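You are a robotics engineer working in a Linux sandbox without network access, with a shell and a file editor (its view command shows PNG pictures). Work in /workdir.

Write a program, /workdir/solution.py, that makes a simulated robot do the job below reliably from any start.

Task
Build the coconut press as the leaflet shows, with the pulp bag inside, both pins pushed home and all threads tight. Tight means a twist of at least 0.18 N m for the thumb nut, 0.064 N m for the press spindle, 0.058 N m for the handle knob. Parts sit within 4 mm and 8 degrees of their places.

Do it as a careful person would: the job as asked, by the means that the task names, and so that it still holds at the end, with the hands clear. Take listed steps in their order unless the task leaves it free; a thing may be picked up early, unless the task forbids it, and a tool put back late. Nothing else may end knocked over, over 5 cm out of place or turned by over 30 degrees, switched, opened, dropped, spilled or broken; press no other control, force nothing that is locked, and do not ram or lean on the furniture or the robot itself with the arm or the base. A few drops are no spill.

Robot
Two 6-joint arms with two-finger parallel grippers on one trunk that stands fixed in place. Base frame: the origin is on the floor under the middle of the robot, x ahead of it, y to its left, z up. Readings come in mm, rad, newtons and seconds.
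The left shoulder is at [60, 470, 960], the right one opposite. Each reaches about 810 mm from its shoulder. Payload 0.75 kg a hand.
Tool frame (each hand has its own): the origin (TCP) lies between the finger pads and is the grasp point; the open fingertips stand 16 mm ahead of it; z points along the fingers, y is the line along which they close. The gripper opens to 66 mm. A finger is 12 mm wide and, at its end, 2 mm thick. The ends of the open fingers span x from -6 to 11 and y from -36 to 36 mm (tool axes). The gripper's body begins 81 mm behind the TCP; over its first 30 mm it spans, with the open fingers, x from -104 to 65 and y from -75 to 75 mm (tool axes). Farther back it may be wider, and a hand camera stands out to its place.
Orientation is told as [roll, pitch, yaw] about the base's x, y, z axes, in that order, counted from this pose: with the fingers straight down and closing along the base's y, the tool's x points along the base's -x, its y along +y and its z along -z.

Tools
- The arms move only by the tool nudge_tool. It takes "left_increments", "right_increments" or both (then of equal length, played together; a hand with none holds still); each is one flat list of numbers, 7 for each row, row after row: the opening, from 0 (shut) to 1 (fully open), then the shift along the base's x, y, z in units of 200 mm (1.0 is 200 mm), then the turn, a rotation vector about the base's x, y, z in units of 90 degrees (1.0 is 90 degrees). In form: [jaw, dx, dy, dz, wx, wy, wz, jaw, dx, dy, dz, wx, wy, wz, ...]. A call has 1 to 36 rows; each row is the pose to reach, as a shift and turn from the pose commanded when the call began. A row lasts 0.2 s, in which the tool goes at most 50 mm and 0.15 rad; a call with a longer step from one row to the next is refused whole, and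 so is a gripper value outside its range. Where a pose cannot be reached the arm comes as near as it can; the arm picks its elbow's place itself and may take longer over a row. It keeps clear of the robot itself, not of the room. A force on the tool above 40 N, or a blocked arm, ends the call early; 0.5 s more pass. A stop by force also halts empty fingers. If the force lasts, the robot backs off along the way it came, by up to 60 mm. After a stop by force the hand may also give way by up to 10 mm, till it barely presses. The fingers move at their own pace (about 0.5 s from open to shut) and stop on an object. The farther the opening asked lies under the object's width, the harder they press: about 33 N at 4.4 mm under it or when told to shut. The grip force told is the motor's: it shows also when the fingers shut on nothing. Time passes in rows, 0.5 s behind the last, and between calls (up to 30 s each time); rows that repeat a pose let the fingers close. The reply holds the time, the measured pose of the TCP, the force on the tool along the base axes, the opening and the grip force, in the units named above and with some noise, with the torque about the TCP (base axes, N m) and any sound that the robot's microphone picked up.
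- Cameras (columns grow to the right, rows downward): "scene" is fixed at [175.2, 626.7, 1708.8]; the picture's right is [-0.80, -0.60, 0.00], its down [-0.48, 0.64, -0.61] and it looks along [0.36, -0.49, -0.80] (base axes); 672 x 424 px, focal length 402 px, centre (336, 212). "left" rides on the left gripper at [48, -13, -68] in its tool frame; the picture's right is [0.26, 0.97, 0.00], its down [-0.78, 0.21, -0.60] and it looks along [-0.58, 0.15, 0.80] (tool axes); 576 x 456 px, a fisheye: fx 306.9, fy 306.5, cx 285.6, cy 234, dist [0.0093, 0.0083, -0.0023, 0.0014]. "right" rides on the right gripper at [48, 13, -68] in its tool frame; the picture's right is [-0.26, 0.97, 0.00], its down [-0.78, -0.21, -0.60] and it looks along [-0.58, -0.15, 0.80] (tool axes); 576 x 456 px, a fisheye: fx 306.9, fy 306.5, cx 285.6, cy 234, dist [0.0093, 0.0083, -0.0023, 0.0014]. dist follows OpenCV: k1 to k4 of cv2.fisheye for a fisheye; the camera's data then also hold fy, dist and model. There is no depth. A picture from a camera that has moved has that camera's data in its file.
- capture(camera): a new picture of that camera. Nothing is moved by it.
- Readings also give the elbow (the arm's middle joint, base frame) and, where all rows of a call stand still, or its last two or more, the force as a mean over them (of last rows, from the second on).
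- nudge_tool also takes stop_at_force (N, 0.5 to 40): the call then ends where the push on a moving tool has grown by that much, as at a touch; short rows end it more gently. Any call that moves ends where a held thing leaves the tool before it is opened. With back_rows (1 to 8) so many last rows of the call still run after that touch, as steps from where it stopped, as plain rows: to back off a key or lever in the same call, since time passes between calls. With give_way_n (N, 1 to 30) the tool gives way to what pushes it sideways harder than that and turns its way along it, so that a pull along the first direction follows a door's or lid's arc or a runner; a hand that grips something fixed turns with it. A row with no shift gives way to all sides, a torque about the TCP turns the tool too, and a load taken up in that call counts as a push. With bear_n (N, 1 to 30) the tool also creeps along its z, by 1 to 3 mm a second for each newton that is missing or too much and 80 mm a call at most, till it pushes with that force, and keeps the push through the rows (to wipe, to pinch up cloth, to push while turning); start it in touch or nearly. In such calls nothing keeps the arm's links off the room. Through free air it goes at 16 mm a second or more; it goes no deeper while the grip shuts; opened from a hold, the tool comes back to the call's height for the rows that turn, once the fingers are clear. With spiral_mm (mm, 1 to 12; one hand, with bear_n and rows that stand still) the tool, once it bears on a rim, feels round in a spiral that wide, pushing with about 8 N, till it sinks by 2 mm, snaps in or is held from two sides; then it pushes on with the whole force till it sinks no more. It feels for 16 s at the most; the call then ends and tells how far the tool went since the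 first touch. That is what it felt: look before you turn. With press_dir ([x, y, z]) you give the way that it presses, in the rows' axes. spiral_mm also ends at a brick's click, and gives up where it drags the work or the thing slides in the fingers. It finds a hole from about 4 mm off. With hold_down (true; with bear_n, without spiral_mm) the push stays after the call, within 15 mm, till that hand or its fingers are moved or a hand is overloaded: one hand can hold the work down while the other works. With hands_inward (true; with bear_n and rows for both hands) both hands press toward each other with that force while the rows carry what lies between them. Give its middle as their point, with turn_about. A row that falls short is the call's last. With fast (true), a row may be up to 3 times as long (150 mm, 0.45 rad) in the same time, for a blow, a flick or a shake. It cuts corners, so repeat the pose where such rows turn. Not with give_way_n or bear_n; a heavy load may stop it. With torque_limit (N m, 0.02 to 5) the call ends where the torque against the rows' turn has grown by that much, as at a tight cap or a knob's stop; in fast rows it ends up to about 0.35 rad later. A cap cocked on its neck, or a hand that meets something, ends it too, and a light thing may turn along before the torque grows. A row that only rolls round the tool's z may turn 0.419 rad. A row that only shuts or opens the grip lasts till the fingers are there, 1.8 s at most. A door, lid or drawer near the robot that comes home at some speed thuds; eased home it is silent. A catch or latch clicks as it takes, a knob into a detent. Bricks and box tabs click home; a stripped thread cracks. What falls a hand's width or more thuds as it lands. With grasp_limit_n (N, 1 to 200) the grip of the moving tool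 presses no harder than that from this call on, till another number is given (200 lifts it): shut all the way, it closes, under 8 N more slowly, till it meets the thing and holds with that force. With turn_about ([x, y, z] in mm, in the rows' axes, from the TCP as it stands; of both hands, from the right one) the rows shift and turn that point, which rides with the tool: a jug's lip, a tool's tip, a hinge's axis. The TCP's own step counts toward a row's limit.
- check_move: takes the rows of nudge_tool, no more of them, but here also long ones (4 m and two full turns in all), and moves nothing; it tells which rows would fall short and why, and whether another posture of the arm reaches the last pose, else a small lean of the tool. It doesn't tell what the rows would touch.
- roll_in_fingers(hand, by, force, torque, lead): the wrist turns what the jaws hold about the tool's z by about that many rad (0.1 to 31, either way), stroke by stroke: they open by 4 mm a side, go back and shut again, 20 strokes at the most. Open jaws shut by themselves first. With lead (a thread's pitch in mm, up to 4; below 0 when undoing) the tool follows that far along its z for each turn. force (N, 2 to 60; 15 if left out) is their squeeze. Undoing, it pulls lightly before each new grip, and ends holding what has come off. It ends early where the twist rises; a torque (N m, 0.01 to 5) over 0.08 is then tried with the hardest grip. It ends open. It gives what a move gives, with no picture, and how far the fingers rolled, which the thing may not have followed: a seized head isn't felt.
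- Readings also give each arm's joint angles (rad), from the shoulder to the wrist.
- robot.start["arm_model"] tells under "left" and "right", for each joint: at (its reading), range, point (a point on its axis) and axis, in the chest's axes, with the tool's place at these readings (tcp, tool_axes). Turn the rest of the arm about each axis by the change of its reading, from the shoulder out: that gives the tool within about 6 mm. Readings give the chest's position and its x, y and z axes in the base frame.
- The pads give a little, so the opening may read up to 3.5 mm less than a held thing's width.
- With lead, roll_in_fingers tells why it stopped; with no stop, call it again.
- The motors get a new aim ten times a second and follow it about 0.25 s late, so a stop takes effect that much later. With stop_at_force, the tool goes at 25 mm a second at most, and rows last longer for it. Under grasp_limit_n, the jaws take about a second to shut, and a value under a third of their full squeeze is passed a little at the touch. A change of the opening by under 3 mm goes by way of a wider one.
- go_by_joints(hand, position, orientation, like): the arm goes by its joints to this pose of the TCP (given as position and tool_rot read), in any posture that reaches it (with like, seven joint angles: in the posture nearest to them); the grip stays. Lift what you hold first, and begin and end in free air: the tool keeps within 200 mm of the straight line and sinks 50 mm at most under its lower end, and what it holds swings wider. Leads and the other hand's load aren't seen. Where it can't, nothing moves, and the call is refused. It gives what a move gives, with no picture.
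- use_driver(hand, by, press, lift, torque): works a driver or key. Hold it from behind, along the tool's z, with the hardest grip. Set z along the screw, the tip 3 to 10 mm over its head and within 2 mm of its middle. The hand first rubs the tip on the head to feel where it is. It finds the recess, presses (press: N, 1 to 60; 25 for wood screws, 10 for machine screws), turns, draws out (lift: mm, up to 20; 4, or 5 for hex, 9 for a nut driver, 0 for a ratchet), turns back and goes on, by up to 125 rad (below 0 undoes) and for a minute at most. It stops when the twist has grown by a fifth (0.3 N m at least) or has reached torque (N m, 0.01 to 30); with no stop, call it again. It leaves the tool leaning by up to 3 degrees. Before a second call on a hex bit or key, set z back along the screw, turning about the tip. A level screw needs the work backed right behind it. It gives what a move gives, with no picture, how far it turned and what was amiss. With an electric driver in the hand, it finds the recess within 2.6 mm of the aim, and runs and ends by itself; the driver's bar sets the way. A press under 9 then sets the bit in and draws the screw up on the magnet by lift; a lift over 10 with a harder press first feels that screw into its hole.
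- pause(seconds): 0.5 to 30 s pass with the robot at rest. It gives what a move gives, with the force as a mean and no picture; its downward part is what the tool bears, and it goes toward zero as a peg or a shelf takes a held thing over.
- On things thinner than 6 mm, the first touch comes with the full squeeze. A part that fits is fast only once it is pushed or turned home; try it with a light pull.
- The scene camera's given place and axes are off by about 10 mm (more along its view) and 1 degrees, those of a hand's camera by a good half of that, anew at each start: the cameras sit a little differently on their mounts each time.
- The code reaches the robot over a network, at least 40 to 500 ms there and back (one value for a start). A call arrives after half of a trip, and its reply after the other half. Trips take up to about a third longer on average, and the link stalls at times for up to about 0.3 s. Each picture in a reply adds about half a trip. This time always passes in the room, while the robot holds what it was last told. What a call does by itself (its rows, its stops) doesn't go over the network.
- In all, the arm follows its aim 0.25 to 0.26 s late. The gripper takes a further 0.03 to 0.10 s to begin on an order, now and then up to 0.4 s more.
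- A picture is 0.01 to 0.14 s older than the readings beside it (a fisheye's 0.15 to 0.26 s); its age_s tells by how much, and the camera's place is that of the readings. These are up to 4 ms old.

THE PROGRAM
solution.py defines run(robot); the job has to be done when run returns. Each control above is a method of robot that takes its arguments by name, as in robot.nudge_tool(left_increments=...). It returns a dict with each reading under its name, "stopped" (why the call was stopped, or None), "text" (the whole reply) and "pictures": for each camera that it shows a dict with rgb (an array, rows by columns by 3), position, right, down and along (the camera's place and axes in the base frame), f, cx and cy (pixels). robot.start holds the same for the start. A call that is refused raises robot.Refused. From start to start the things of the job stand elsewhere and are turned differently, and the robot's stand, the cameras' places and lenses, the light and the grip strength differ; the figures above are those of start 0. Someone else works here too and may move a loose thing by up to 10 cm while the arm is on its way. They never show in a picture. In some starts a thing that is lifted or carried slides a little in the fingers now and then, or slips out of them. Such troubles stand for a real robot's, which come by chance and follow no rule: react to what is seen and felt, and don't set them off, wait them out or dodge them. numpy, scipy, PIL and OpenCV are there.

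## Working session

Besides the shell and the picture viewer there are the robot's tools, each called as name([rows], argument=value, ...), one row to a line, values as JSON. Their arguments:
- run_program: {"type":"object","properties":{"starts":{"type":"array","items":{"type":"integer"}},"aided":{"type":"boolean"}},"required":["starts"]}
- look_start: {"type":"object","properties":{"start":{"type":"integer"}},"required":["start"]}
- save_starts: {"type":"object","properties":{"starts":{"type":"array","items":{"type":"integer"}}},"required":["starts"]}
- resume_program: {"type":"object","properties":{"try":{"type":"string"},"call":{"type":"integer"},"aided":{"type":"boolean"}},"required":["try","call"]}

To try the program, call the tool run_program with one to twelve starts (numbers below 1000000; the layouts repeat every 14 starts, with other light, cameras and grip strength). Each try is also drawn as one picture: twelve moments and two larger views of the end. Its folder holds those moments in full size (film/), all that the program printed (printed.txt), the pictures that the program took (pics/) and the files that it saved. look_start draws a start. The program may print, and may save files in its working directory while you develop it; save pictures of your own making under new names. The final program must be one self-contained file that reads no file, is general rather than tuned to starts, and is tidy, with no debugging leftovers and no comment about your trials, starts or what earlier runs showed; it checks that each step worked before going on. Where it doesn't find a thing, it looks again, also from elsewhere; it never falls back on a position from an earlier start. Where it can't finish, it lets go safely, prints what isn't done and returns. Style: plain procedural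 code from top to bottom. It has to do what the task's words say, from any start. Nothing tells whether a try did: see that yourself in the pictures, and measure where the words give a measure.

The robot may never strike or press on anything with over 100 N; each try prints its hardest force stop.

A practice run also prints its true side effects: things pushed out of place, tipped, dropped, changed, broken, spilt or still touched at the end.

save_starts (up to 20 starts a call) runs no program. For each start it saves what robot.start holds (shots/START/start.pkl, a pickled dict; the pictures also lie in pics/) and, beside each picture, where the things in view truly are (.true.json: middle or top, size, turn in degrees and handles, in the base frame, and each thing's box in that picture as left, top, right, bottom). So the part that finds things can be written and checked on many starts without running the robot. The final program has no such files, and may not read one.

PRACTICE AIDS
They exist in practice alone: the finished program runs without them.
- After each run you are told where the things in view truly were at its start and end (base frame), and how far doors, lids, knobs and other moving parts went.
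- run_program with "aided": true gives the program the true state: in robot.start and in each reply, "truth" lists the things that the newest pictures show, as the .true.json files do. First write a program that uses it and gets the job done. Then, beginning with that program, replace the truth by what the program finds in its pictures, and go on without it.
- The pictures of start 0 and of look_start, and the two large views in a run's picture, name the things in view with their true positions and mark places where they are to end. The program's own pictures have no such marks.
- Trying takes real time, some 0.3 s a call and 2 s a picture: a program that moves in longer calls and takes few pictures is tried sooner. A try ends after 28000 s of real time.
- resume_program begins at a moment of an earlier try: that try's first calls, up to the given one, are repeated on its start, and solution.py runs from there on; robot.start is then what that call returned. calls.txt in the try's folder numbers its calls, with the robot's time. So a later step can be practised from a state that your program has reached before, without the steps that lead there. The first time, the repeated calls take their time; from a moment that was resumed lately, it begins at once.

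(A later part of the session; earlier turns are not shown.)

```bash
cd /workdir; cat src/a_core.py src/b_shapes.py
```

```text
"""Build the coconut press with two arms, guided by the two hand cameras.

Lengths are in mm, angles in rad, poses are 4 x 4 matrices. The arms are read with an error of some degrees, so one
Kalman filter keeps the errors of both arms and the poses of all parts, fed by fitting edge models to the pictures.
"""
import cv2
import numpy as np
from scipy.spatial.transform import Rotation

HANDS = ('left', 'right')
OTHER = {'left': 'right', 'right': 'left'}
SIDE = {'left': -1, 'right': 1}
SHOULDER = {'left': np.array([60., 470, 960]), 'right': np.array([60., -470, 960])}
ELBOW_OFFSET, LINK, WRIST_TO_TCP, FULL_OPEN = 59.55, 300., 199.74, 66.
JOINT_LOW = np.array([-0.9, -1.3, 0.2, -2.3, 0.22, -2.9])
JOINT_HIGH = np.array([1.7, 1.21, 2.85, 2.3, 2.08, 2.9])
JOINT_STIFFNESS = np.array([200., 265, 227, 78, 37, 10.4]) * 1000
JOINT_PLAY = np.array([2., 1.6, 2, 3, 3, 4]) / 1000
JOINT_FRICTION = np.array([2.4, 6.5, 6, 2.4, 3.2, 2.8]) / 1000
SAG = np.array([[0, 54, 0, 0, 0, 0], [0, 46.5, 18.5, 0, 0, 0], [0, 22, 9, 41, 23.5, 0]]) / 1e6
LEARN_LIMIT = np.array([[1, 6, 3, 1, 1, 1], [1.5, 6, 3, 1, 1, 1]]) / 1000
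WEIGHTS = {'column': 1, 'pan': 0.9, 'dish': 1.1, 'barrel': 1.2, 'bag': 1.5, 'disc': 0.8, 'bar': 2}
REACH = 597.
PAD = np.array([3., 0, 9])
TABLE = 740.
DEG = np.pi / 180
UP = np.array([0., 0, 1])
inv, norm = np.linalg.inv, np.linalg.norm

RIG = {}
ARM = {}
PART = {}
FILTER = {}


class Failed(Exception):
    """A step did not work."""


def note(*words, seen=None):  #DEV
    pass  #DEV


# ---------------------------------------------------------------- poses and kinematics

def shift(v):
    v = np.asarray(v, float)
    T = np.tile(np.eye(4), v.shape[:-1] + (1, 1))
    T[..., :3, 3] = v
    return T


def turn(axis, angle):
    angle = np.asarray(angle, float)
    T = np.tile(np.eye(4), angle.shape + (1, 1))
    i, j = (axis + 1) % 3, (axis + 2) % 3
    T[..., i, i] = T[..., j, j] = np.cos(angle)
    T[..., j, i] = np.sin(angle)
    T[..., i, j] = -T[..., j, i]
    return T


def spin(vector):
    T = np.eye(4)
    T[:3, :3] = cv2.Rodrigues(np.array(vector, float))[0]
    return T


def apply(T, points):
    """Points (n x 3) carried by one pose or by a stack of poses."""
    return points @ np.swapaxes(T[..., :3, :3], -1, -2) + T[..., None, :3, 3]


def at(T, point):
    return T[..., :3, :3] @ np.asarray(point, float) + T[..., :3, 3]


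def twisted(T, twist):
    """The pose shifted by twist[:3] and turned about its own origin by twist[3:]."""
    out = spin(twist[3:]) @ T
    out[:3, 3] = T[:3, 3] + twist[:3]
    return out


def twist_between(A, B):
    return np.r_[B[:3, 3] - A[:3, 3], Rotation.from_matrix(B[:3, :3] @ A[:3, :3].T).as_rotvec()]


def lever(offset):
    """Matrix that turns a twist about one point into the same twist about a point that far off."""
    M = np.eye(6)
    M[:3, 3:] = np.cross(np.eye(3), offset).T
    return M


def tool_pose(point, heading, tilt, roll=0.):
    """Fingers down, then leant by tilt so that they point toward heading."""
    return shift(point) @ turn(2, heading) @ turn(1, -np.asarray(tilt)) @ turn(2, roll) @ turn(1, np.pi)


def frames(h, q):
    """The frames of the six joints and of the tool."""
    s = SIDE[h]
    out = [shift(SHOULDER[h]) @ turn(2, s * q[..., 0])]
    out.append(out[-1] @ turn(1, q[..., 1]))
    out.append(out[-1] @ shift((ELBOW_OFFSET, 0, LINK)) @ turn(1, q[..., 2] - np.pi / 2))
    out.append(out[-1] @ shift((LINK, 0, 0)) @ turn(0, s * q[..., 3]))
    out.append(out[-1] @ turn(1, q[..., 4]))
    out.append(out[-1] @ turn(0, s * q[..., 5]))
    out.append(out[-1] @ shift((WRIST_TO_TCP, 0, 0)) @ turn(1, np.pi / 2))
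    return out


def forward(h, q):
    return frames(h, q)[6]


def inverse(h, T):
    """Joint angles for tool poses, and how far the wrist then is from the shoulder."""
    wrist = T[..., :3, 3] - WRIST_TO_TCP * T[..., :3, 2] - SHOULDER[h]
    far, upper, crook = norm(wrist, axis=-1), np.hypot(ELBOW_OFFSET, LINK), np.arctan2(ELBOW_OFFSET, LINK)
    waist = np.arctan2(wrist[..., 1], wrist[..., 0])
    bend = np.arccos(np.clip((far ** 2 - upper ** 2 - LINK ** 2) / (2 * upper * LINK), -1, 1))
    shoulder = np.arccos(wrist[..., 2] / far) - np.arctan2(LINK * np.sin(bend), upper + LINK * np.cos(bend)) - crook
    M = turn(1, np.pi / 2 - shoulder - bend - crook) @ turn(2, -waist) @ T @ turn(1, -np.pi / 2)
    s = SIDE[h]
    return np.stack([s * waist, shoulder, bend + crook, s * np.arctan2(M[..., 1, 0], -M[..., 2, 0]),
                     np.arccos(np.clip(M[..., 0, 0], -1, 1)), s * np.arctan2(M[..., 0, 1], M[..., 0, 2])], -1), far


def jacobian(h, q, point):
    """Twist of the hand about the point, per joint angle."""
    F = frames(h, q)
    s = SIDE[h]
    axes = np.array([s * F[0][:3, 2], F[1][:3, 1], F[2][:3, 1], s * F[3][:3, 0], F[4][:3, 1], s * F[5][:3, 0]])
    return np.r_[np.cross(axes, point - np.array([T[:3, 3] for T in F[:6]])).T, axes.T]


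# ---------------------------------------------------------------- talking to the robot

def take_reply(reply):
    """Keep a reply; the coarse joint readings are refined by the finer reading of the tool's pose."""
    RIG['reply'] = reply
    for h in HANDS:
        q = np.delete(reply[h + '_joint angles'], 2)
        read = shift(reply[h + '_position']) @ turn(1, np.pi)
        read[:3, :3] = Rotation.from_euler('xyz', reply[h + '_tool_rot']).as_matrix() @ read[:3, :3]
        T = forward(h, q)
        weight = np.repeat([10., 2000], 3)
        rows = np.r_[jacobian(h, q, T[:3, 3]) * weight[:, None], 1600 * np.eye(6)]
        q = q + np.linalg.lstsq(rows, np.r_[twist_between(T, read) * weight, np.zeros(6)], rcond=None)[0]
        ARM[h].update(read=q, width=reply[h + '_width'])


def joint_error(h):
    """What the true joint angles have beyond their readings."""
    x = FILTER['x'][ARM[h]['slot']]
    return x[6:12] + x[12:]


def joints(h):
    return ARM[h]['read'] + joint_error(h)


def tool(h):
    return forward(h, joints(h))


def lead(h, q, way):
    """How far the command must be ahead of joints that move in the given directions, against sag and friction."""
    F = frames(h, q)
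    arms = np.diff([jacobian(h, q, F[k][:3, 3])[2] for k in (2, 3, 6)], axis=0, prepend=0)
    sag = (SAG * arms).sum(0) + WEIGHTS.get(str(held(h)).split()[0], 0) * arms.sum(0) / JOINT_STIFFNESS
    friction = JOINT_FRICTION + (0, 0.53 * abs(sag[1]), 0, 0, 0, 0)
    learnt = ARM[h]['learnt']
    return learnt[0] + sag + way * (friction + learnt[1])


def renew_command(h, rise=0.):
    """Rows count from the last command, which is not read back: replace it by a known one. In free air that is exact."""
    q = ARM[h]['read']
    T = shift(rise * UP) @ forward(h, q + lead(h, q, 0))
    angles = Rotation.from_matrix((T @ turn(1, np.pi))[:3, :3]).as_euler('xyz')
    try:
        take_reply(RIG['robot'].go_by_joints(hand=h, position=T[:3, 3].tolist(), orientation=angles.tolist()))
        ARM[h].update(command=T, exact=rise > 0 and not fell_short())
    except RIG['robot'].Refused:
        note('REFUSED renew')  #DEV
        ARM[h].update(command=forward(h, q), exact=False)


def fell_short():
    return bool(RIG['reply'].get('stopped')) or 'out of reach' in RIG['reply'].get('text', '')


def play(h, commands):
    """Send joint commands, one a row. Tells whether they ran to their end."""
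    arm = ARM[h]
    poses = [arm['command']]
    for T in forward(h, np.array(commands)):
        last, gap = poses[-1], twist_between(poses[-1], T)
        count = int(max(norm(gap[:3]) / 49, norm(gap[3:]) / 0.148)) + 1
        poses += [twisted(last, gap * (i + 1) / count) for i in range(count)]
    for first in range(1, len(poses), 36):
        batch = poses[first:first + 36]
        rows = [np.r_[arm['jaw'] / FULL_OPEN, twist_between(arm['command'], T) / np.repeat([200, np.pi / 2], 3)]
                for T in batch]
        take_reply(RIG['robot'].nudge_tool(**{h + '_increments': np.ravel(rows).tolist()}))
        arm['command'] = batch[-1]
        if fell_short():
            note('STOPPED', RIG['reply']['stopped'], [l for l in RIG['reply']['text'].split('\n') if 'reach' in l])  #DEV
            slipped = held(h) and 'left the tool' in str(RIG['reply']['stopped'])
            renew_command(h)
            if slipped:
                lose(held(h))
            return False
    return True


def send(h, path, rate=0.):
    """Go through true joint angles, one a row, and end with no strain on the joints."""
    arm = ARM[h]
    path = np.vstack([arm['read'], path - joint_error(h)])
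    ways = [np.zeros(6)]
    for step in np.diff(path, axis=0):
        ways.append(np.clip(ways[-1] + step / 0.0008, -1, 1))
    commands = [q + lead(h, q, way) for q, way in zip(path, ways[1:2] + ways[1:])]
    if not play(h, commands + [commands[-1], path[-1] + lead(h, path[-1], 0)]):
        return False
    miss = rate * np.clip(path[-1] - arm['read'], -0.008, 0.008) * (np.abs(ways[-1]) > 0.99)
    arm['learnt'] = np.clip(arm['learnt'] + np.array([miss, miss * ways[-1]]) / 2, -LEARN_LIMIT, LEARN_LIMIT)
    return True


def joint_line(h, start, end, pace=1.):
    """Joint angles from start to end, one a row, easing in and out."""
    probe = forward(h, np.linspace(start, end, 9))
    steps = np.array([twist_between(A, B) for A, B in zip(probe, probe[1:])])
    rows = 8 * max(norm(steps[:, :3], axis=1).max() / 44, norm(steps[:, 3:], axis=1).max() / 0.138) / pace
    weights = np.r_[0.5, np.ones(int(rows)), 0.5, 0.15]
    return start + np.outer(np.cumsum(weights) / weights.sum(), end - start)


def set_jaw(h, opening, force=200):
    """Open or shut the fingers; the arm keeps its command."""
    if opening and ARM[h]['jaw'] == min(opening, FULL_OPEN):
        return
    ARM[h]['jaw'] = min(opening, FULL_OPEN)
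    rows = [ARM[h]['jaw'] / FULL_OPEN, 0, 0, 0, 0, 0, 0] * 2
    take_reply(RIG['robot'].nudge_tool(**{h + '_increments': rows}, grasp_limit_n=force))
    if fell_short():
        renew_command(h)


def start_up(robot):
    """Set up the state, and give each arm a command that is known exactly."""
    cv2.setNumThreads(1)
    RIG.update(robot=robot, random=np.random.default_rng(0))
    PART.clear()
    spread = np.tile(np.r_[4, 4, 6, [0.01] * 3, [0.014] * 3, [0.04] * 3, JOINT_PLAY], 2)
    FILTER.update(x=np.zeros(36), cov=np.diag(spread ** 2))
    for k, h in enumerate(HANDS):
        ARM[h] = dict(slot=np.arange(18) + 18 * k, jaw=FULL_OPEN, learnt=np.zeros((2, 6)), seen_from=np.zeros(6),
                      gain=np.ones(3))
    take_reply(robot.start)
    for h in HANDS:
        renew_command(h, 3)


# ---------------------------------------------------------------- shapes of the parts
# An edge sample is a row of point, direction and radius (not zero for the outline of a cylinder).
# A solid is a row of roundness, centre x and y, two sizes (half sides, or inner and outer radius), bottom and top.

def ring(r, z, centre=(0, 0), n=40, arc=(0, 360)):
    a = DEG * (arc[0] + (arc[1] - arc[0]) * (np.arange(n) + 0.5) / n)
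    return np.c_[centre[0] + r * np.cos(a), centre[1] + r * np.sin(a), z + 0 * a, -np.sin(a), np.cos(a), 0 * a, 0 * a]


def line(a, b, n=8, r=0.):
    along = np.subtract(b, a) / norm(np.subtract(b, a))
    return np.c_[np.linspace(a, b, n + 2)[1:-1], np.tile(along, (n, 1)), np.full(n, r)]


def flanks(r, z0, z1, n=6):
    return np.r_[line((0, 0, z0), (0, 0, z1), n, r), line((0, 0, z0), (0, 0, z1), n, -r)]


def oblong(hx, hy, z, centre=(0, 0), n=(5, 5)):
    corner = [(centre[0] + a * hx, centre[1] + b * hy, z) for a, b in ((-1, -1), (1, -1), (1, 1), (-1, 1))]
    return np.vstack([line(corner[i], corner[(i + 1) % 4], n[i % 2]) for i in range(4)])


def uprights(hx, hy, z0, z1, centre=(0, 0), n=6):
    corners = [(centre[0] + a * hx, centre[1] + b * hy) for a in (-1, 1) for b in (-1, 1)]
    return np.vstack([line((*c, z0), (*c, z1), n) for c in corners])


def cross_hole(r, x, y, z):
    return ring(r, y, (x, z), 14)[:, [0, 2, 1, 3, 5, 4, 6]]


def tube(inner, outer, z0, z1, centre=(0, 0)):
    return 1, *centre, inner, outer, z0, z1


def box(hx, hy, z0, z1, centre=(0, 0)):
    return 0, *centre, hx, hy, z0, z1


def shape(edges, solids, colour=None, paint=(), level=0., turns=0):
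    """paint: points of the given colour. level: height of the clearest edges. turns: half turns that look unlike."""
    solids = np.array(solids, float).reshape(-1, 7)
    paint = np.vstack(paint)[:, :3] if colour else None
    edges = np.vstack(edges)
    return dict(edges=edges, solids=solids, colour=colour, paint=paint, level=level, turns=turns,
                radius=norm(edges[:, :3], axis=1).max() + 5)


SOCKETS = ((-95, 33), (95, 33))
MIDDLE, CUP_RING, RACK = (0, 33), (0, -63), (70, -30)
SHAPES = {
    'board': shape([oblong(160, 140, 10, n=(36, 36))], [box(160, 140, 0, 10)],
                   'wood', [oblong(150, 130, 10), oblong(120, 100, 10)], 10, 1),
    'rack': shape([oblong(160, 140, 10, n=(36, 36)), oblong(18, 95, 32.4, RACK, (4, 14))],
                  [box(160, 140, 0, 10), box(18, 95, 0, 32.4, RACK)]
                  + [box(18, 4, 0, 18, (135, y)) for y in (70, -70)] + [box(15, 4, 0, 18, (5, y)) for y in (-30, -100)]
                  + [box(10, 8, 0, 29, (-92, y)) for y in (0, -56)],
                  'wood', [oblong(150, 130, 10), oblong(120, 100, 10)], 10, 2),
    'leaflet': shape([line((0, -210, 0), (0, 210, 0), 40), line((0, -210, 0), (0, -210, 200), 20),
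                      line((0, 210, 0), (0, 210, 200), 20)], [box(10, 210, 0, 300, (10, 0))],
                     'white', [line((0, -210, 5), (0, 210, 5), 40)], 0, 2),
    'unknown': shape([oblong(90, 100, 190)], [box(90, 100, 0, 190)]),
    'base': shape([oblong(110.2, 97.2, z, n=(16, 16)) + (0, 0, 0, 0, 0, 0, r) for z in (1.5, 8.5) for r in (-1.5, 1.5)]
                  + [ring(r, z, MIDDLE, 36, (-72, 252)) for r, z in ((61.8, 68.3), (60.3, 68.5), (60.3, 63.8))]
                  + [ring(r, z, MIDDLE, 24) for r, z in ((62, 54.2), (39.7, 21.2), (49.9, 10.2))]
                  + [ring(r, 12, CUP_RING, 20) for r in (27.8, 26.2)]
                  + [e for c in SOCKETS for e in (
                      oblong(14.9, 14.9, 59.4, c, (7, 7)), oblong(14.9, 14.9, 10.4, c), oblong(7.5, 7.5, 59.4, c),
                      uprights(14.9, 14.9, 10, 59, c), cross_hole(3.5, c[0], 18.1, 45.8))],
                  [box(111.6, 98.6, 1.5, 8.5), box(110.2, 97.2, 0, 10), tube(0, 61.8, 54.2, 63, MIDDLE),
                   tube(60.4, 62, 62, 68.4, MIDDLE), tube(0, 39.7, 0, 58, MIDDLE)] + [box(14.9, 14.9, 0, 59.4, c) for c in SOCKETS],
                  'green', [oblong(100, 88, 10), ring(40, 63, MIDDLE, 8)], 10, 2),
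    'column': shape([uprights(7, 7, 3, 139, n=16), oblong(7, 7, 139), oblong(7, 7, 2.5), flanks(3.8, 139, 177, 14),
                     ring(3.2, 179, n=14), ring(3.8, 157, n=10), cross_hole(3.2, 0, -7, 25.4), cross_hole(3.2, 0, 7, 25.4)],
                    [box(7, 7, 2.5, 139), tube(0, 3.7, 139, 178)], 'steel', [oblong(5.5, 5.5, 139)], 139, 1),
    'pin': shape([flanks(7.9, 39, 59, 8), flanks(2.8, 8, 36, 12), flanks(2.3, 3, 5, 2), ring(6.8, 61, n=24), ring(6.2, 37, n=24),
                  ring(0.8, 0, n=6)], [tube(0, 7.8, 38.5, 59.5), tube(0, 6.2, 37, 61), tube(0, 2.7, 8, 40)],
                 'red', [ring(8, 45, n=10), ring(8, 55, n=10)], 12, 2),
    'cup': shape([ring(27.5, 32.5), ring(25.8, 32.5), ring(23.9, 2, n=20), ring(24.8, 0, n=20)],
                 [tube(25.8, 27.3, 28, 32), tube(24.4, 25.6, 6, 28), tube(0, 24, 0, 2)], 'steel',
                 [ring(26.3, 32, n=12), ring(12, 2, n=8)], 32),
    'sieve': shape([ring(28.3, 25.3), ring(25.1, 25.3), ring(28.3, 13), flanks(28.3, 13, 25, 4)],
                   [tube(25.1, 28.2, 13, 25), tube(0, 18, 0, 9)], 'red', [ring(26.5, 25, n=16)], 25),
    'pan': shape([ring(r, z, n=n, arc=(-78, 258)) for r, z, n in ((58.3, 18, 56), (56.9, 18, 56), (56.9, 1.8, 28), (58.3, 0.5, 28))]
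                 + [line((x, -58, 13.2), (x, -86, 13.2), 12) for x in (-11.5, 11.5)] + [line((-9, -86, 2), (9, -86, 2))],
                 [tube(56.9, 58.3, 0.5, 18), tube(0, 57, 0.5, 1.8), box(11.5, 14, 0, 2, (0, -72))]
                 + [box(0.7, 14, 0, 13.2, (x, -72)) for x in (-10.8, 10.8)],
                 'steel', [ring(40, 2, n=12), line((0, -58, 3), (0, -86, 3), 6)], 18, 2),
    'dish': shape([ring(52.3, 26, n=56), ring(51.2, 26, n=56), ring(51.2, 3.8), ring(52.3, 0)],
                  [tube(51.2, 52.3, 0, 26), tube(0, 52, 0, 3.8)], 'brass', [ring(51.2, 20, n=20), ring(52.3, 20, n=20)], 26),
    'barrel': shape([ring(47.3, 70, n=56), ring(45.6, 70, n=56), ring(45.6, 0, n=28), ring(47.3, 0, n=28),
                     flanks(47.3, 0, 70)], [tube(45.6, 47.3, 0, 70)], 'steel', [ring(46.5, 70, n=24)], 70),
    'bag': shape([ring(39.5, 33), flanks(40, 5, 32), ring(38, 1), ring(8.5, 54, n=16), ring(7.6, 44.3, n=16), flanks(7.8, 41, 48, 4)],
                 [tube(0, 39.5, 3, 33), tube(0, 33, 0, 38), tube(0, 7.6, 0, 54)],
                 'white', [ring(30, 39, n=12), ring(18, 40, n=8)], 32),
    'disc': shape([ring(42.1, 7.2), ring(42.1, 0, n=24), ring(15.3, 40, n=28), ring(16, 7.2, n=16), flanks(16, 7, 39)],
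                  [tube(0, 42.1, 0, 7.2), tube(0, 15.9, 0, 39.3)], 'steel', [ring(34, 7.2, n=12), ring(8, 40, n=6)], 7),
    'bar': shape([oblong(111, 15, 18, n=(26, 6)), oblong(111, 15, 0, n=(16, 4)), uprights(111, 15, 0, 18, n=3),
                  ring(4.7, 18, (-95, 0), 14), ring(4.7, 18, (95, 0), 14), ring(7.3, 18, n=20)],
                 [box(111, 15, 0, 18)], 'green', [oblong(104, 10, 18, n=(10, 1))], 18, 1),
    'washer': shape([ring(10.8, 6, n=28), ring(4.3, 6, n=14), ring(10.8, 0, n=20)], [tube(0, 10.8, 0, 6)],
                    'steel', [ring(7.5, 6, n=10)], 6),
    'nut': shape([ring(13.7, 14, n=32), ring(3.9, 14, n=12), ring(13.7, 0, n=28), flanks(13.7, 0, 14, 3)],
                 [tube(0, 13.7, 0, 14)], 'brass', [ring(9, 14, n=10)], 14),
    'spindle': shape([flanks(6.9, 3, 46, 12), ring(13, 46.3, n=32), ring(13, 61.3, n=32), flanks(13, 46, 61.3),
                      flanks(2.5, 74, 84, 5), ring(2, 84.5, n=6)],
                     [tube(0, 6.8, 0, 47), tube(0, 13, 46.3, 61.3), tube(0, 4.8, 61, 73.5), tube(0, 2.4, 73, 84.5)],
                     'steel', [ring(10, 61.5, n=10)], 62),
    'square': shape([uprights(4.8, 4.8, 61.5, 73.5, n=8), oblong(4.8, 4.8, 73.5, n=(7, 7)), oblong(4.8, 4.8, 61.6, n=(7, 7))],
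                    [box(4.8, 4.8, 61, 73.5)]),
    'handle': shape([e for z in (0.3, 11.7) for s in (-1, 1) for e in (
        line((15, 7.1 * s, z), (60, 7.1 * s, z)), line((-15, 7.1 * s, z), (-60, 7.1 * s, z)),
        line((59.8 * s, -7, z), (59.8 * s, 7, z), 4))] + [oblong(13.8, 11.7, 12), oblong(13.8, 11.7, 0), oblong(5.4, 5.4, 12, n=(4, 4))],
                    [box(59.8, 7.1, 0.3, 11.7), box(13.8, 11.7, 0, 12)], 'black',
                    [line((15, 0, 12), (60, 0, 12)), line((-15, 0, 12), (-60, 0, 12))], 12, 1),
    'knob': shape([ring(11.5, 16, n=32), ring(12, 0, n=28), ring(2.7, 0, n=14), flanks(12, 0, 15)], [tube(0, 12, 0, 14.5), tube(0, 10, 0, 16)],
                  'red', [ring(8, 17, n=10), ring(3, 17, n=4)], 15),
}


def finger_edges(width):
    sides = []
    for s in (-1, 1):
        y = s * (width / 2 + np.array([1.9, 13.23, 0, 5.53]))
        sides += [line((7.97, y[0], 16), (13.19, y[1], -10), 14), line((-1.81, y[2], 16), (-22, y[3], -40), 20),
                  line((7, y[2], 16), (-0.8, y[2], 16), 6)]
    return np.vstack(sides)
```

```bash
cd /workdir; cat src/h_fit.py; cat src/e_move.py
```

```text
# ---------------------------------------------------------------- putting parts in their places

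# For each kind: how far it goes into its place, by how many degrees it may be rocked there, and the parts that guide it.
FITS = {'column': (39, 3, ['base']), 'pin': (35.5, 4, ['base', 'column #']), 'cup': (3, 4, ['base']),
        'sieve': (10, 4, ['base', 'cup']), 'pan': (8, 4, ['base']), 'dish': (15, 3, ['base', 'pan']),
        'barrel': (23, 3, ['base', 'dish']), 'bag': (68, 4, ['barrel']), 'disc': (29, 6, ['barrel']),
        'bar': (40, 1, ['column 1', 'column 2']), 'washer': (22, 12, ['column #']), 'nut': (16, 12, ['column #']),
        'spindle': (22, 8, ['bar']), 'handle': (24, 10, ['spindle']), 'knob': (11, 12, ['spindle', 'handle'])}
HAS_PLAY = ('cup', 'sieve', 'pan', 'dish', 'barrel', 'bag', 'disc')
# For each threaded kind: its pitch, its number of turns, the squeeze in N for tightening it, and the twist in N m that it gets.
THREADS = {'nut': (1.25, 6, 32, 0.28), 'spindle': (4, 4, 19, 0.14), 'knob': (1, 6, 19, 0.13)}


def look(pic, name, guides, *steps):
    """Correct a held part and its guides by a picture. Tells whether the place for it was seen."""
    if not spot(pic, name, 0.5) and name in HAS_PLAY + ('bar',):
        spot(pic, name, 2.5)
    return any([pic['base']] + [spot(pic, guide, *steps[:1 if guide.startswith('column') else 2])
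                                for guide in guides if guide != 'base'])


def hover(h, find_goals, depth, guides, watched=False, to_turn=False):
    """Hold the part just outside its place, lined up by pictures of it and of the guides. Gives the goal."""
    name = held(h)
    turns = turn(2, DEG * np.array(HOLDS[name.split()[0]][0]))

    def tools(height):
        return (np.array(find_goals())[:, None] @ turns @ shift(height * UP) @ inv(PART[name]['T'])).reshape(-1, 4, 4)

    cost = sum(effort(h, T, ARM[h]['width'] + 6, (name,), 7) for T in (tools(1), tools(depth + 14), backed(tools(0), 20)))
    cost += blindness(h, tools(depth + 10), 'base') * ('base' in guides)
    if not np.isfinite(cost.min()):
        lay_down(h)
        raise Failed('the %s could not be put in as it was held' % name)
    k = widest_arc(cost)[1] if to_turn else cost.argmin()
    park(OTHER[h])
    travel(h, tools(depth + (20 if np.isfinite(strain(h, tools(depth + 20)[k])) else 14))[k])
    seen = look(check_hold(h), name, guides, 1, 3) or not guides
    glide(h, tools(depth + 9)[k], 5)
    place, way = at(find_goals()[0], 0.7 * depth * UP), (tools(0)[k] - tool(h))[:3, 3]
    views = side_views(OTHER[h], place, guides + [name], way) if watched or not seen else []
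    for view in views:
        travel(OTHER[h], view)
        seen |= look(sight(OTHER[h]), name, guides, 0.5, 2)
    if not seen:
        PART['base']['doubt'] = True
        raise Failed('the place for the %s was not seen' % name)
    eye = OTHER[h] if views else h
    if not views:
        look(sight(eye), name, guides, 0.5)
    glide(h, tools(depth + 4)[k], 5)
    for _ in range(bool(guides) + bool(views)):
        look(sight(eye), name, guides, 0.2)
        trim(h, tools(depth + 3)[k], PART[name]['T'][:3, 3], 0.5, find_goals()[0][:3, 2])
        note('  lined', twist_between(tools(depth + 3)[k], tool(h)) / np.repeat([1, DEG], 3))  #DEV
    return tools(0)[k] @ PART[name]['T']


def offset(h, goal):
    """Where the held part is, in the frame of its goal."""
    return at(inv(goal), pose(held(h))[:3, 3])


def wiggle(h, goal, radius, level):
    """Rub the part round in a spiral and rock it about its axis, while leaning on it."""
    name, share = held(h), np.linspace(0, 1, 30)
    size = np.minimum(1.5 * share + 0.15, np.minimum(1, 6 * (1 - share)))
    path = np.c_[radius * size * np.cos(19 * share), radius * size * np.sin(19 * share), np.full(30, level)]
    rock = FITS[name.split()[0]][1] * DEG * np.sqrt(radius / 2.2) * np.sin(4 * np.pi * share)
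    poses = goal @ shift(path) @ turn(2, rock) @ inv(PART[name]['T'])
    send(h, np.vstack([joints(h), inverse(h, poses[np.isfinite(strain(h, poses))])[0]]))


def slide_in(h, goal, push=4., slack=1.2, stride=7.):
    """Lower the held part along its axis till it is home. Where it sticks it is wiggled, and lifted for a new look."""
    def go_to(level):
        glide(h, goal @ shift(level * UP) @ inv(PART[held(h)]['T']), 2.5, True)

    stuck = 0
    while True:
        before = offset(h, goal)[2]
        aim = max(before - stride, -push)
        go_to(aim)
        after = offset(h, goal)[2]
        note('  slide', offset(h, goal), aim)  #DEV
        if after < slack and aim < -push / 2:
            return
        if before - after < 0.35 * (before - aim):
            stuck += 1
            if stuck > 4:
                raise Failed('the %s does not go in' % held(h))
            if stuck == 2:
                go_to(after + 4)
                check_hold(h)
                go_to(after + 3)
            wiggle(h, goal, 0.6 + 0.8 * stuck, after - push - stuck)
            note('  wiggled', offset(h, goal))  #DEV


def widest_arc(costs):
    """Among costs round a circle, the best run for a clockwise stroke: its worth, first index and number of steps."""
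    worth = np.array([np.cumsum(1 - np.roll(costs[::-1], first + 1)[:21] / 4) for first in range(len(costs))])
    first, steps = np.unravel_index(worth.argmax(), worth.shape)
    return worth.max(), first, steps


def swing(h, centre, grasp, start, end, drop=0.):
    """Carry the tool round the upright axis through centre, from one angle to another. Tells whether it got there."""
    shares = np.linspace(0, 1, int(abs(end - start) / 0.14) + 2)[1:]
    poses = shift(centre - np.outer(drop * shares, UP)) @ turn(2, start + (end - start) * shares) @ grasp
    return send(h, inverse(h, poses)[0])


def best_stroke(name, heights):
    """The hand, grasp and angles that turn the standing part farthest at each of the heights."""
    poses, widths, own = grasps(name)
    options, part = [], PART[name]
    for h in HANDS:
        costs = []
        for height in heights:
            PART[name] = dict(part, T=shift((*part['T'][:2, 3], height)))
            tools = PART[name]['T'] @ poses
            costs.append(effort(h, tools.reshape(-1, 4, 4), gape(widths[0]), (name,)).reshape(poses.shape[:2])
                         + np.exp((inverse(h, tools)[1] - REACH + 16) / 3))
        for k, cost in enumerate(np.max(costs, axis=0).T):
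            worth, first, steps = widest_arc(cost)
            options.append((worth - 2 * own[k], h, poses[0, k], widths[k], ROUND[first] * DEG, (ROUND[first] - ROUND[steps]) * DEG))
    PART[name] = part
    return max(options, key=lambda option: option[0])[1:]


def start_thread(h, goal):
    """Slide the held part onto its thread and give it a first turn."""
    name = held(h)
    pitch, turns = THREADS[name.split()[0]][:2]
    goal, grasp, start = shift(pitch * turns * UP) @ goal, inv(PART[name]['T']), yaw_of(goal)
    free = np.isfinite(effort(h, goal @ turn(2, -ROUND * DEG) @ grasp, ARM[h]['width'] + 8, (name,), 7))
    angle = ROUND[np.clip(np.argmin(np.r_[free, False]) - 2, 1, 12)] * DEG
    slide_in(h, goal, 4, 2.5)
    swing(h, pose(name)[:3, 3] - 3 * UP, inv(PART[name]['T']), start, start - angle, 1)
    PART[name]['slack'] = 2 * np.pi * (turns - 0.03) - angle
    note('  started', offset(h, goal), np.argmin(free), twist_on(h))  #DEV


def twist_on(h):
    """The twist against a clockwise turn about the upright, as the last joint feels it with little friction."""
    return forward(h, ARM[h]['read'])[:3, 2] @ RIG['reply'][h + '_moment'] / tool(h)[2, 2]


def stroke(h, name, grasp, start, end, slack):
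    """Grip the part and turn it: lightly through the slack, else in short steps. Gives the angle and whether it is tight."""
    pitch, _, squeeze, wanted = THREADS[name.split()[0]]
    centre, angle, twists = pose(name)[:3, 3], start, [0, 0]
    if slack > 0.3:
        squeeze, end = 16, max(end, start - slack)
    set_jaw(h, 0, squeeze)
    while ARM[h]['width'] > 15 and angle > end + 0.02 and min(twists[-2:]) < wanted:
        step = min(0.06 if twists[-1] > 0.6 * wanted else max(slack, 0.2), angle - end)
        drop = pitch * step / (2 * np.pi)
        free = swing(h, centre - 1.5 * UP, grasp, angle, angle - step, drop)
        centre, angle = centre - drop * UP, angle - step
        twists.append(twist_on(h))
        off = twist_between(shift(centre) @ turn(2, angle) @ grasp, tool(h))
        note('    step', step, twists[-1], off[:3], off[5] / DEG, ARM[h]['width'])  #DEV
        if not free or norm(off[:2]) > 3.5:
            angle += off[5]
            break
    return angle, min(twists[-2:]) >= wanted


# ---------------------------------------------------------------- moving without bumping into things

FINGER_BALLS = np.array([(x, y, z, r) for xs, y, z, r in (
    ((-0.2, 3, 6.2), 1.5, 14.2, 1.8), ((-1.5, 3, 6.5), 3.2, 9, 3), ((-2.5, 6), 5.5, 1, 5), ((-5, 6), 9, -10, 7.5),
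    ((-8, 7), 13, -22, 10), ((-12, 10), 15.5, -36, 11), ((-16, 0, 16), 18, -50, 12), ((-10, 10), 18, -64, 12))
    for x in xs])
HAND_BALLS = np.array([(0, y, -84, 24) for y in (-60, -30, 0, 30, 60)] + [
    (51, 14, -79, 20), (30, 10, -97, 22), (-92, 0, -114, 35), (-60, 0, -114, 34), (-10, 0, -110, 39), (0, 0, -155, 38),
    (0, 0, -200, 42)])
TRUNK = [box(181, 700, 0, 841)] + [tube(0, 108, 0, 970, SHOULDER[h][:2]) for h in HANDS]


def hand_balls(h, T, opening):
    """Centres and radii of balls that cover the hand, for a stack of tool poses."""
    finger = FINGER_BALLS + (0, min(opening, FULL_OPEN) / 2, 0, 0)
    hand = np.vstack([finger, finger * (1, -1, 1, 1), HAND_BALLS * (1, SIDE[h], 1, 1)])
    return apply(T, hand[:, :3]), hand[:, 3]


def balls(h, q, opening):
    """The same for hand and forearm, for a stack of joint angles."""
    F = frames(h, q)
    hand, radii = hand_balls(h, F[6], opening)
    elbow, wrist = F[2][:, None, :3, 3], F[3][:, None, :3, 3]
    forearm = elbow + (wrist - elbow) * np.linspace(0, 0.85, 6)[:, None]
    return np.concatenate([hand, forearm], 1), np.r_[radii, np.full(6, 45)]


def balls_now(h):
    return balls(h, joints(h)[None], ARM[h]['width'])


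def distance(points, solids):
    """Signed distance from points to the nearest of some solids."""
    nearest = np.full(points.shape[:-1], np.inf)
    for is_round, x, y, a, b, z0, z1 in solids:
        dx, dy = points[..., 0] - x, points[..., 1] - y
        r = np.hypot(dx, dy)
        sides = [np.maximum(r - b, a - r) if a else r - b] if is_round else [np.abs(dx) - a, np.abs(dy) - b]
        gaps = np.array(sides + [np.maximum(points[..., 2] - z1, z0 - points[..., 2])])
        nearest = np.minimum(nearest, norm(np.maximum(gaps, 0), axis=0) + np.minimum(gaps.max(0), 0))
    return nearest


def held(h):
    return next((name for name, part in PART.items() if part['holder'] == h), None)


def gaps_to_room(points, radii, skip=()):
    """For each set of balls, its gap to the table, the wall, the trunk and every part that stands about."""
    gaps = [(gap - radii).min(1) for gap in (points[..., 2] - TABLE, points[..., 1] + 680, distance(points, TRUNK))]
    for name, part in PART.items():
        if name not in skip and not part['lost']:
            local = apply(inv(pose(name)), points)
            gap = norm(local, axis=-1) - shape_of(name)['radius'] - radii
            near = gap < 30
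            gap[near] = distance(local[near], shape_of(name)['solids']) - np.broadcast_to(radii, gap.shape)[near]
            gaps.append(gap.min(1))
    return np.array(gaps)


def gap_between(one, other):
    (A, a), (B, b) = one, other
    square = (A * A).sum(-1)[..., None] + (B * B).sum(-1)[..., None, :] - 2 * A @ np.swapaxes(B, -1, -2)
    return (np.sqrt(np.maximum(square, 0)) - a[:, None] - b).min((-1, -2))


def clearance(h, q):
    """The least gap of the arm and its load to anything else, for a stack of joint angles."""
    points, radii = balls(h, q, ARM[h]['width'])
    load = held(h)
    if load:
        edges = shape_of(load)['edges'][::2]
        points = np.concatenate([points, apply(forward(h, q) @ PART[load]['T'], edges[:, :3])], 1)
        radii = np.r_[radii, np.abs(edges[:, 6])]
    return np.minimum(gaps_to_room(points, radii, (load,)).min(0), gap_between((points, radii), balls_now(OTHER[h])))


def strain(h, T):
    """How awkward tool poses are for the arm; infinite where it cannot take them."""
    q, far = inverse(h, T)
    margin = np.concatenate([np.minimum(q - JOINT_LOW, JOINT_HIGH - q) / 0.12, (REACH - far[..., None]) / 14], -1)
    nearness = np.exp(-np.maximum(margin, 0))
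    return np.where(margin.min(-1) > 0, nearness.sum(-1) + 2.5 * nearness[..., -1] ** 3 + 0.03 * q[..., 3] ** 2, np.inf)


def within_reach(h, T):
    """The tool pose, leant toward the shoulder if the arm would be stretched too far."""
    for _ in range(12):
        if inverse(h, T)[1] > REACH:
            axis = np.cross(T[:3, 2], T[:3, 3] - SHOULDER[h])
            T = twisted(T, np.r_[0, 0, 0, 0.02 * axis / norm(axis)])
    return T


def effort(h, T, opening, skip=(), overlap=2.):
    """The strain of a stack of tool poses, and a cost for coming near things."""
    cost = strain(h, T)
    fine = np.isfinite(cost)
    if fine.any():
        gaps = gaps_to_room(*balls(h, inverse(h, T[fine])[0], opening), skip)
        nearness = (np.exp(-np.maximum(gaps, 0) / 4) + 3 * np.maximum(-gaps, 0)).sum(0)
        cost[fine] += np.where(gaps.min(0) > -overlap, nearness, np.inf)
    return cost


def blindness(h, T, name, ease=8):
    """A cost for tool poses from which little of a part falls in the free part of the picture."""
    X = apply(inv(T @ camera_mount(h, np.zeros(6))) @ pose(name), shape_of(name)['edges'][::7, :3])
    across, down = np.abs(np.arctan2(X[..., 0], X[..., 2])), np.arctan2(X[..., 1], X[..., 2])
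    return 5 * np.exp(-ease * np.mean((across < 0.9) & (down > -0.72) & (down < 0.35 * across - 0.1), axis=-1))


def find_route(h, start, end):
    """Joint angles to go through so as to keep clear; near its ends the way may be as tight as they are."""
    ends = np.array([start, end])
    tips, gaps, random = forward(h, ends)[:, :3, 3], clearance(h, ends), RIG['random']

    def is_free(a, b, slope):
        q = np.linspace(a, b, int(np.abs((b - a) * (45, 45, 35, 20, 20, 12)).max()) + 3)
        needed = gaps - 1.5 + slope * norm(forward(h, q)[:, None, :3, 3] - tips, axis=-1)
        return np.all(clearance(h, q) > np.minimum(needed.min(1), 170 * slope))

    def raised(q, rise, scatter):
        T = forward(h, q)
        inward = (SHOULDER[h] - T[:3, 3]) * (1, 1, 0)
        ways = np.array([UP, inward / norm(inward), -T[:3, 2], random.normal(size=3)])
        T = shift(rise * ((1, 0.25, 0, 0) + scatter * random.random(4) * (-1, 1, 1, 1)) @ ways) @ T
        return np.clip(inverse(h, T)[0], JOINT_LOW + (0, 0, 0.35, 0, 0, 0), JOINT_HIGH)

    trees = [[start]], [[end]]
    for attempt in range(-1, 600):
        slope, side = 0.13 if attempt < 200 else 0.06, attempt % 2
        if attempt >= 0:
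            branch = trees[side][random.integers(len(trees[side])) * (attempt > 7)]
            q = raised(branch[-1], (40, 80, 130, 190)[attempt // 2 % 4], attempt > 7)
            q = q + (ends[1 - side] - q) * random.random(6) * (len(branch) > 1)
            if not is_free(branch[-1], q, slope):
                continue
            trees[side].append(branch + [q])
        for other in sorted(trees[1 - side], key=lambda branch: norm(branch[-1] - trees[side][-1][-1]))[:3]:
            if is_free(trees[side][-1][-1], other[-1], slope):
                return (trees[side][-1] + other[::-1])[::1 - 2 * side]
    raise Failed('there is no free way for the %s arm' % h)


def travel(h, T):
    """Bring the tool to a pose through free air. Friction in a stretched arm can pass for a force, so it may try again."""
    for attempt in range(5):
        if not ARM[h]['exact'] and inverse(h, tool(h))[1] < REACH - 25:
            renew_command(h, 0.5)
        route = find_route(h, joints(h), inverse(h, within_reach(h, T))[0])
        pace = (0.7 if held(h) else 1) / (1 + attempt / 2)
        if send(h, np.vstack([joint_line(h, a, b, pace) for a, b in zip(route, route[1:])]), 0.1):
            return
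        if attempt and inverse(h, tool(h))[1] < REACH - 55:
            break
    raise Failed('the %s arm was stopped on its way' % h)


def glide(h, T, step=10., touching=False):
    """Move the tool along a straight line; where it is meant to touch something, a stop is no failure."""
    T = within_reach(h, T)
    for _ in range(3):
        start = tool(h)
        twist = twist_between(start, T)
        count = int(max(norm(twist[:3]), 150 * norm(twist[3:])) / step) + 2
        poses = np.array([twisted(start, twist * share) for share in np.r_[np.arange(1, count) / (count - 0.7), 1]])
        if send(h, inverse(h, poses)[0], 0 if touching else 0.15) or touching or norm((T - tool(h))[:3, 3]) < 4:
            return
    raise Failed('the %s arm was stopped' % h)


def trim(h, T, local, tolerance=0.5, loose_axis=(0, 0, 0)):
    """Bring the tool to a pose, most exactly at one of its points: each big joint is urged harder till it creeps there."""
    urge, weight = np.full((3, 6), 0.75), np.eye(3) - 0.65 * np.outer(loose_axis, loose_axis)
    for attempt in range(10):
        point, q, command = at(tool(h), local), ARM[h]['read'], inverse(h, ARM[h]['command'])[0]
        miss, J = weight @ (at(T, local) - point), weight @ jacobian(h, joints(h), point)[:3]
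        wrist = (inverse(h, T)[0] - joints(h))[3:]
        wrist *= (np.abs(wrist) > 0.016 * tolerance) * (attempt < 2)
        note('  trim', at(T, local) - point, wrist * 1000)  #DEV
        if norm(miss) < tolerance * (1 + attempt / 10) and not wrist.any():
            return
        miss -= J[:, 3:] @ wrist
        steps = [np.linalg.lstsq(np.r_[J * (*use, 0, 0, 0), 25 * np.eye(6)], np.r_[miss, np.zeros(6)], rcond=None)[0].round(6)
                 for use in np.ndindex(2, 2, 2)][not wrist.any():]
        step = min(steps, key=lambda step: norm(miss - J @ step) + 0.25 * np.count_nonzero(step))
        way, used = np.sign(step), (np.sign(step).astype(int), np.arange(6))
        rest = q + lead(h, q, 0)
        kept = rest + np.clip(command - rest, -JOINT_FRICTION / 2, JOINT_FRICTION / 2)
        kept[3:] = command[3:] + wrist
        push = np.where(way, q + step + lead(h, q, way * urge[used]), kept)
        play(h, [push, push, np.where(way, rest + step / 2, kept)])
        short = way * (q + step - ARM[h]['read']) / (lead(h, q, 1) - lead(h, q, 0))
        urge[used] += np.clip(0.7 * short, -0.3, 0.25) + 0.05 * np.sign(short)


def park(h):
    if norm(tool(h)[:3, 3] - (260, -430 * SIDE[h], 1050)) > 30:
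        travel(h, tool_pose((260, -430 * SIDE[h], 1050), 0, 0))


def view_poses(point, far, tilts):
    """Tool poses that have the point in the free part of the picture, at about that distance from the fingers."""
    heading, tilt, roll = np.meshgrid(np.arange(0, 360, 30), tilts, np.arange(0, 360, 45))
    return tool_pose(point, *(DEG * np.array([heading, tilt, roll]).reshape(3, -1))) @ shift((0.25 * far - 10, 0, -far))


def sameness(poses, pics):
    return sum(2 * np.exp(-norm(poses[:, :3, :3] - pic['tool'][:3, :3], axis=(1, 2)))
               + 2 * np.exp(-3 * norm(poses[:, :3, 2] - pic['tool'][:3, 2], axis=1)) for pic in pics)


def look_at(point, far, hands=HANDS, unlike=()):
    """A picture of the point from an easy pose that differs from those of the given pictures."""
    poses = view_poses(point, far, (0, 15, 30, 45))
    costs = np.array([effort(h, poses, ARM[h]['width']) + effort(h, shift((0, 0, -15)) @ poses, FULL_OPEN)
                      + sameness(poses, unlike) + 2 * (1 + poses[:, 2, 2]) for h in hands])
    k, best = np.unravel_index(costs.argmin(), costs.shape)
    if not np.isfinite(costs.min()):
        raise Failed('no camera can be brought there')
    park(OTHER[hands[k]])
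    travel(hands[k], poses[best])
    return snap(hands[k])


def side_views(h, point, names, way):
    """Two unlike poses from which this hand sees the named parts, clear of the other hand as that goes on by way."""
    centres, radii = balls_now(OTHER[h])
    swept = np.hstack([centres, centres + way]), np.r_[radii, radii - 15]
    poses = np.vstack([view_poses(point, far, (40, 55, 70, 85)) for far in (110, 150, 200)])
    cost = effort(h, shift(-20 * UP) @ poses, FULL_OPEN) + norm(poses[:, :3, 3] - point, axis=1) / 60
    poses, cost = poses[np.isfinite(cost)], cost[np.isfinite(cost)]
    q = inverse(h, poses)[0]
    cost += sum(blindness(h, poses, name, 4) for name in names) + (poses[:, 2, 2] + 0.55) ** 2
    cost[(gap_between(balls(h, q, FULL_OPEN), swept) < 55) | (clearance(h, q) < 25)] = np.inf
    views = []
    while len(views) < 2 and np.isfinite(cost).any():
        views.append(poses[cost.argmin()])
        eyes = (at(poses, (48, 0, -68)) - point)[:, :2]
        cost += 4 * (eyes @ eyes[cost.argmin()] / norm(eyes, axis=1) / norm(eyes[cost.argmin()])) ** 2
    return views[::-1]
```

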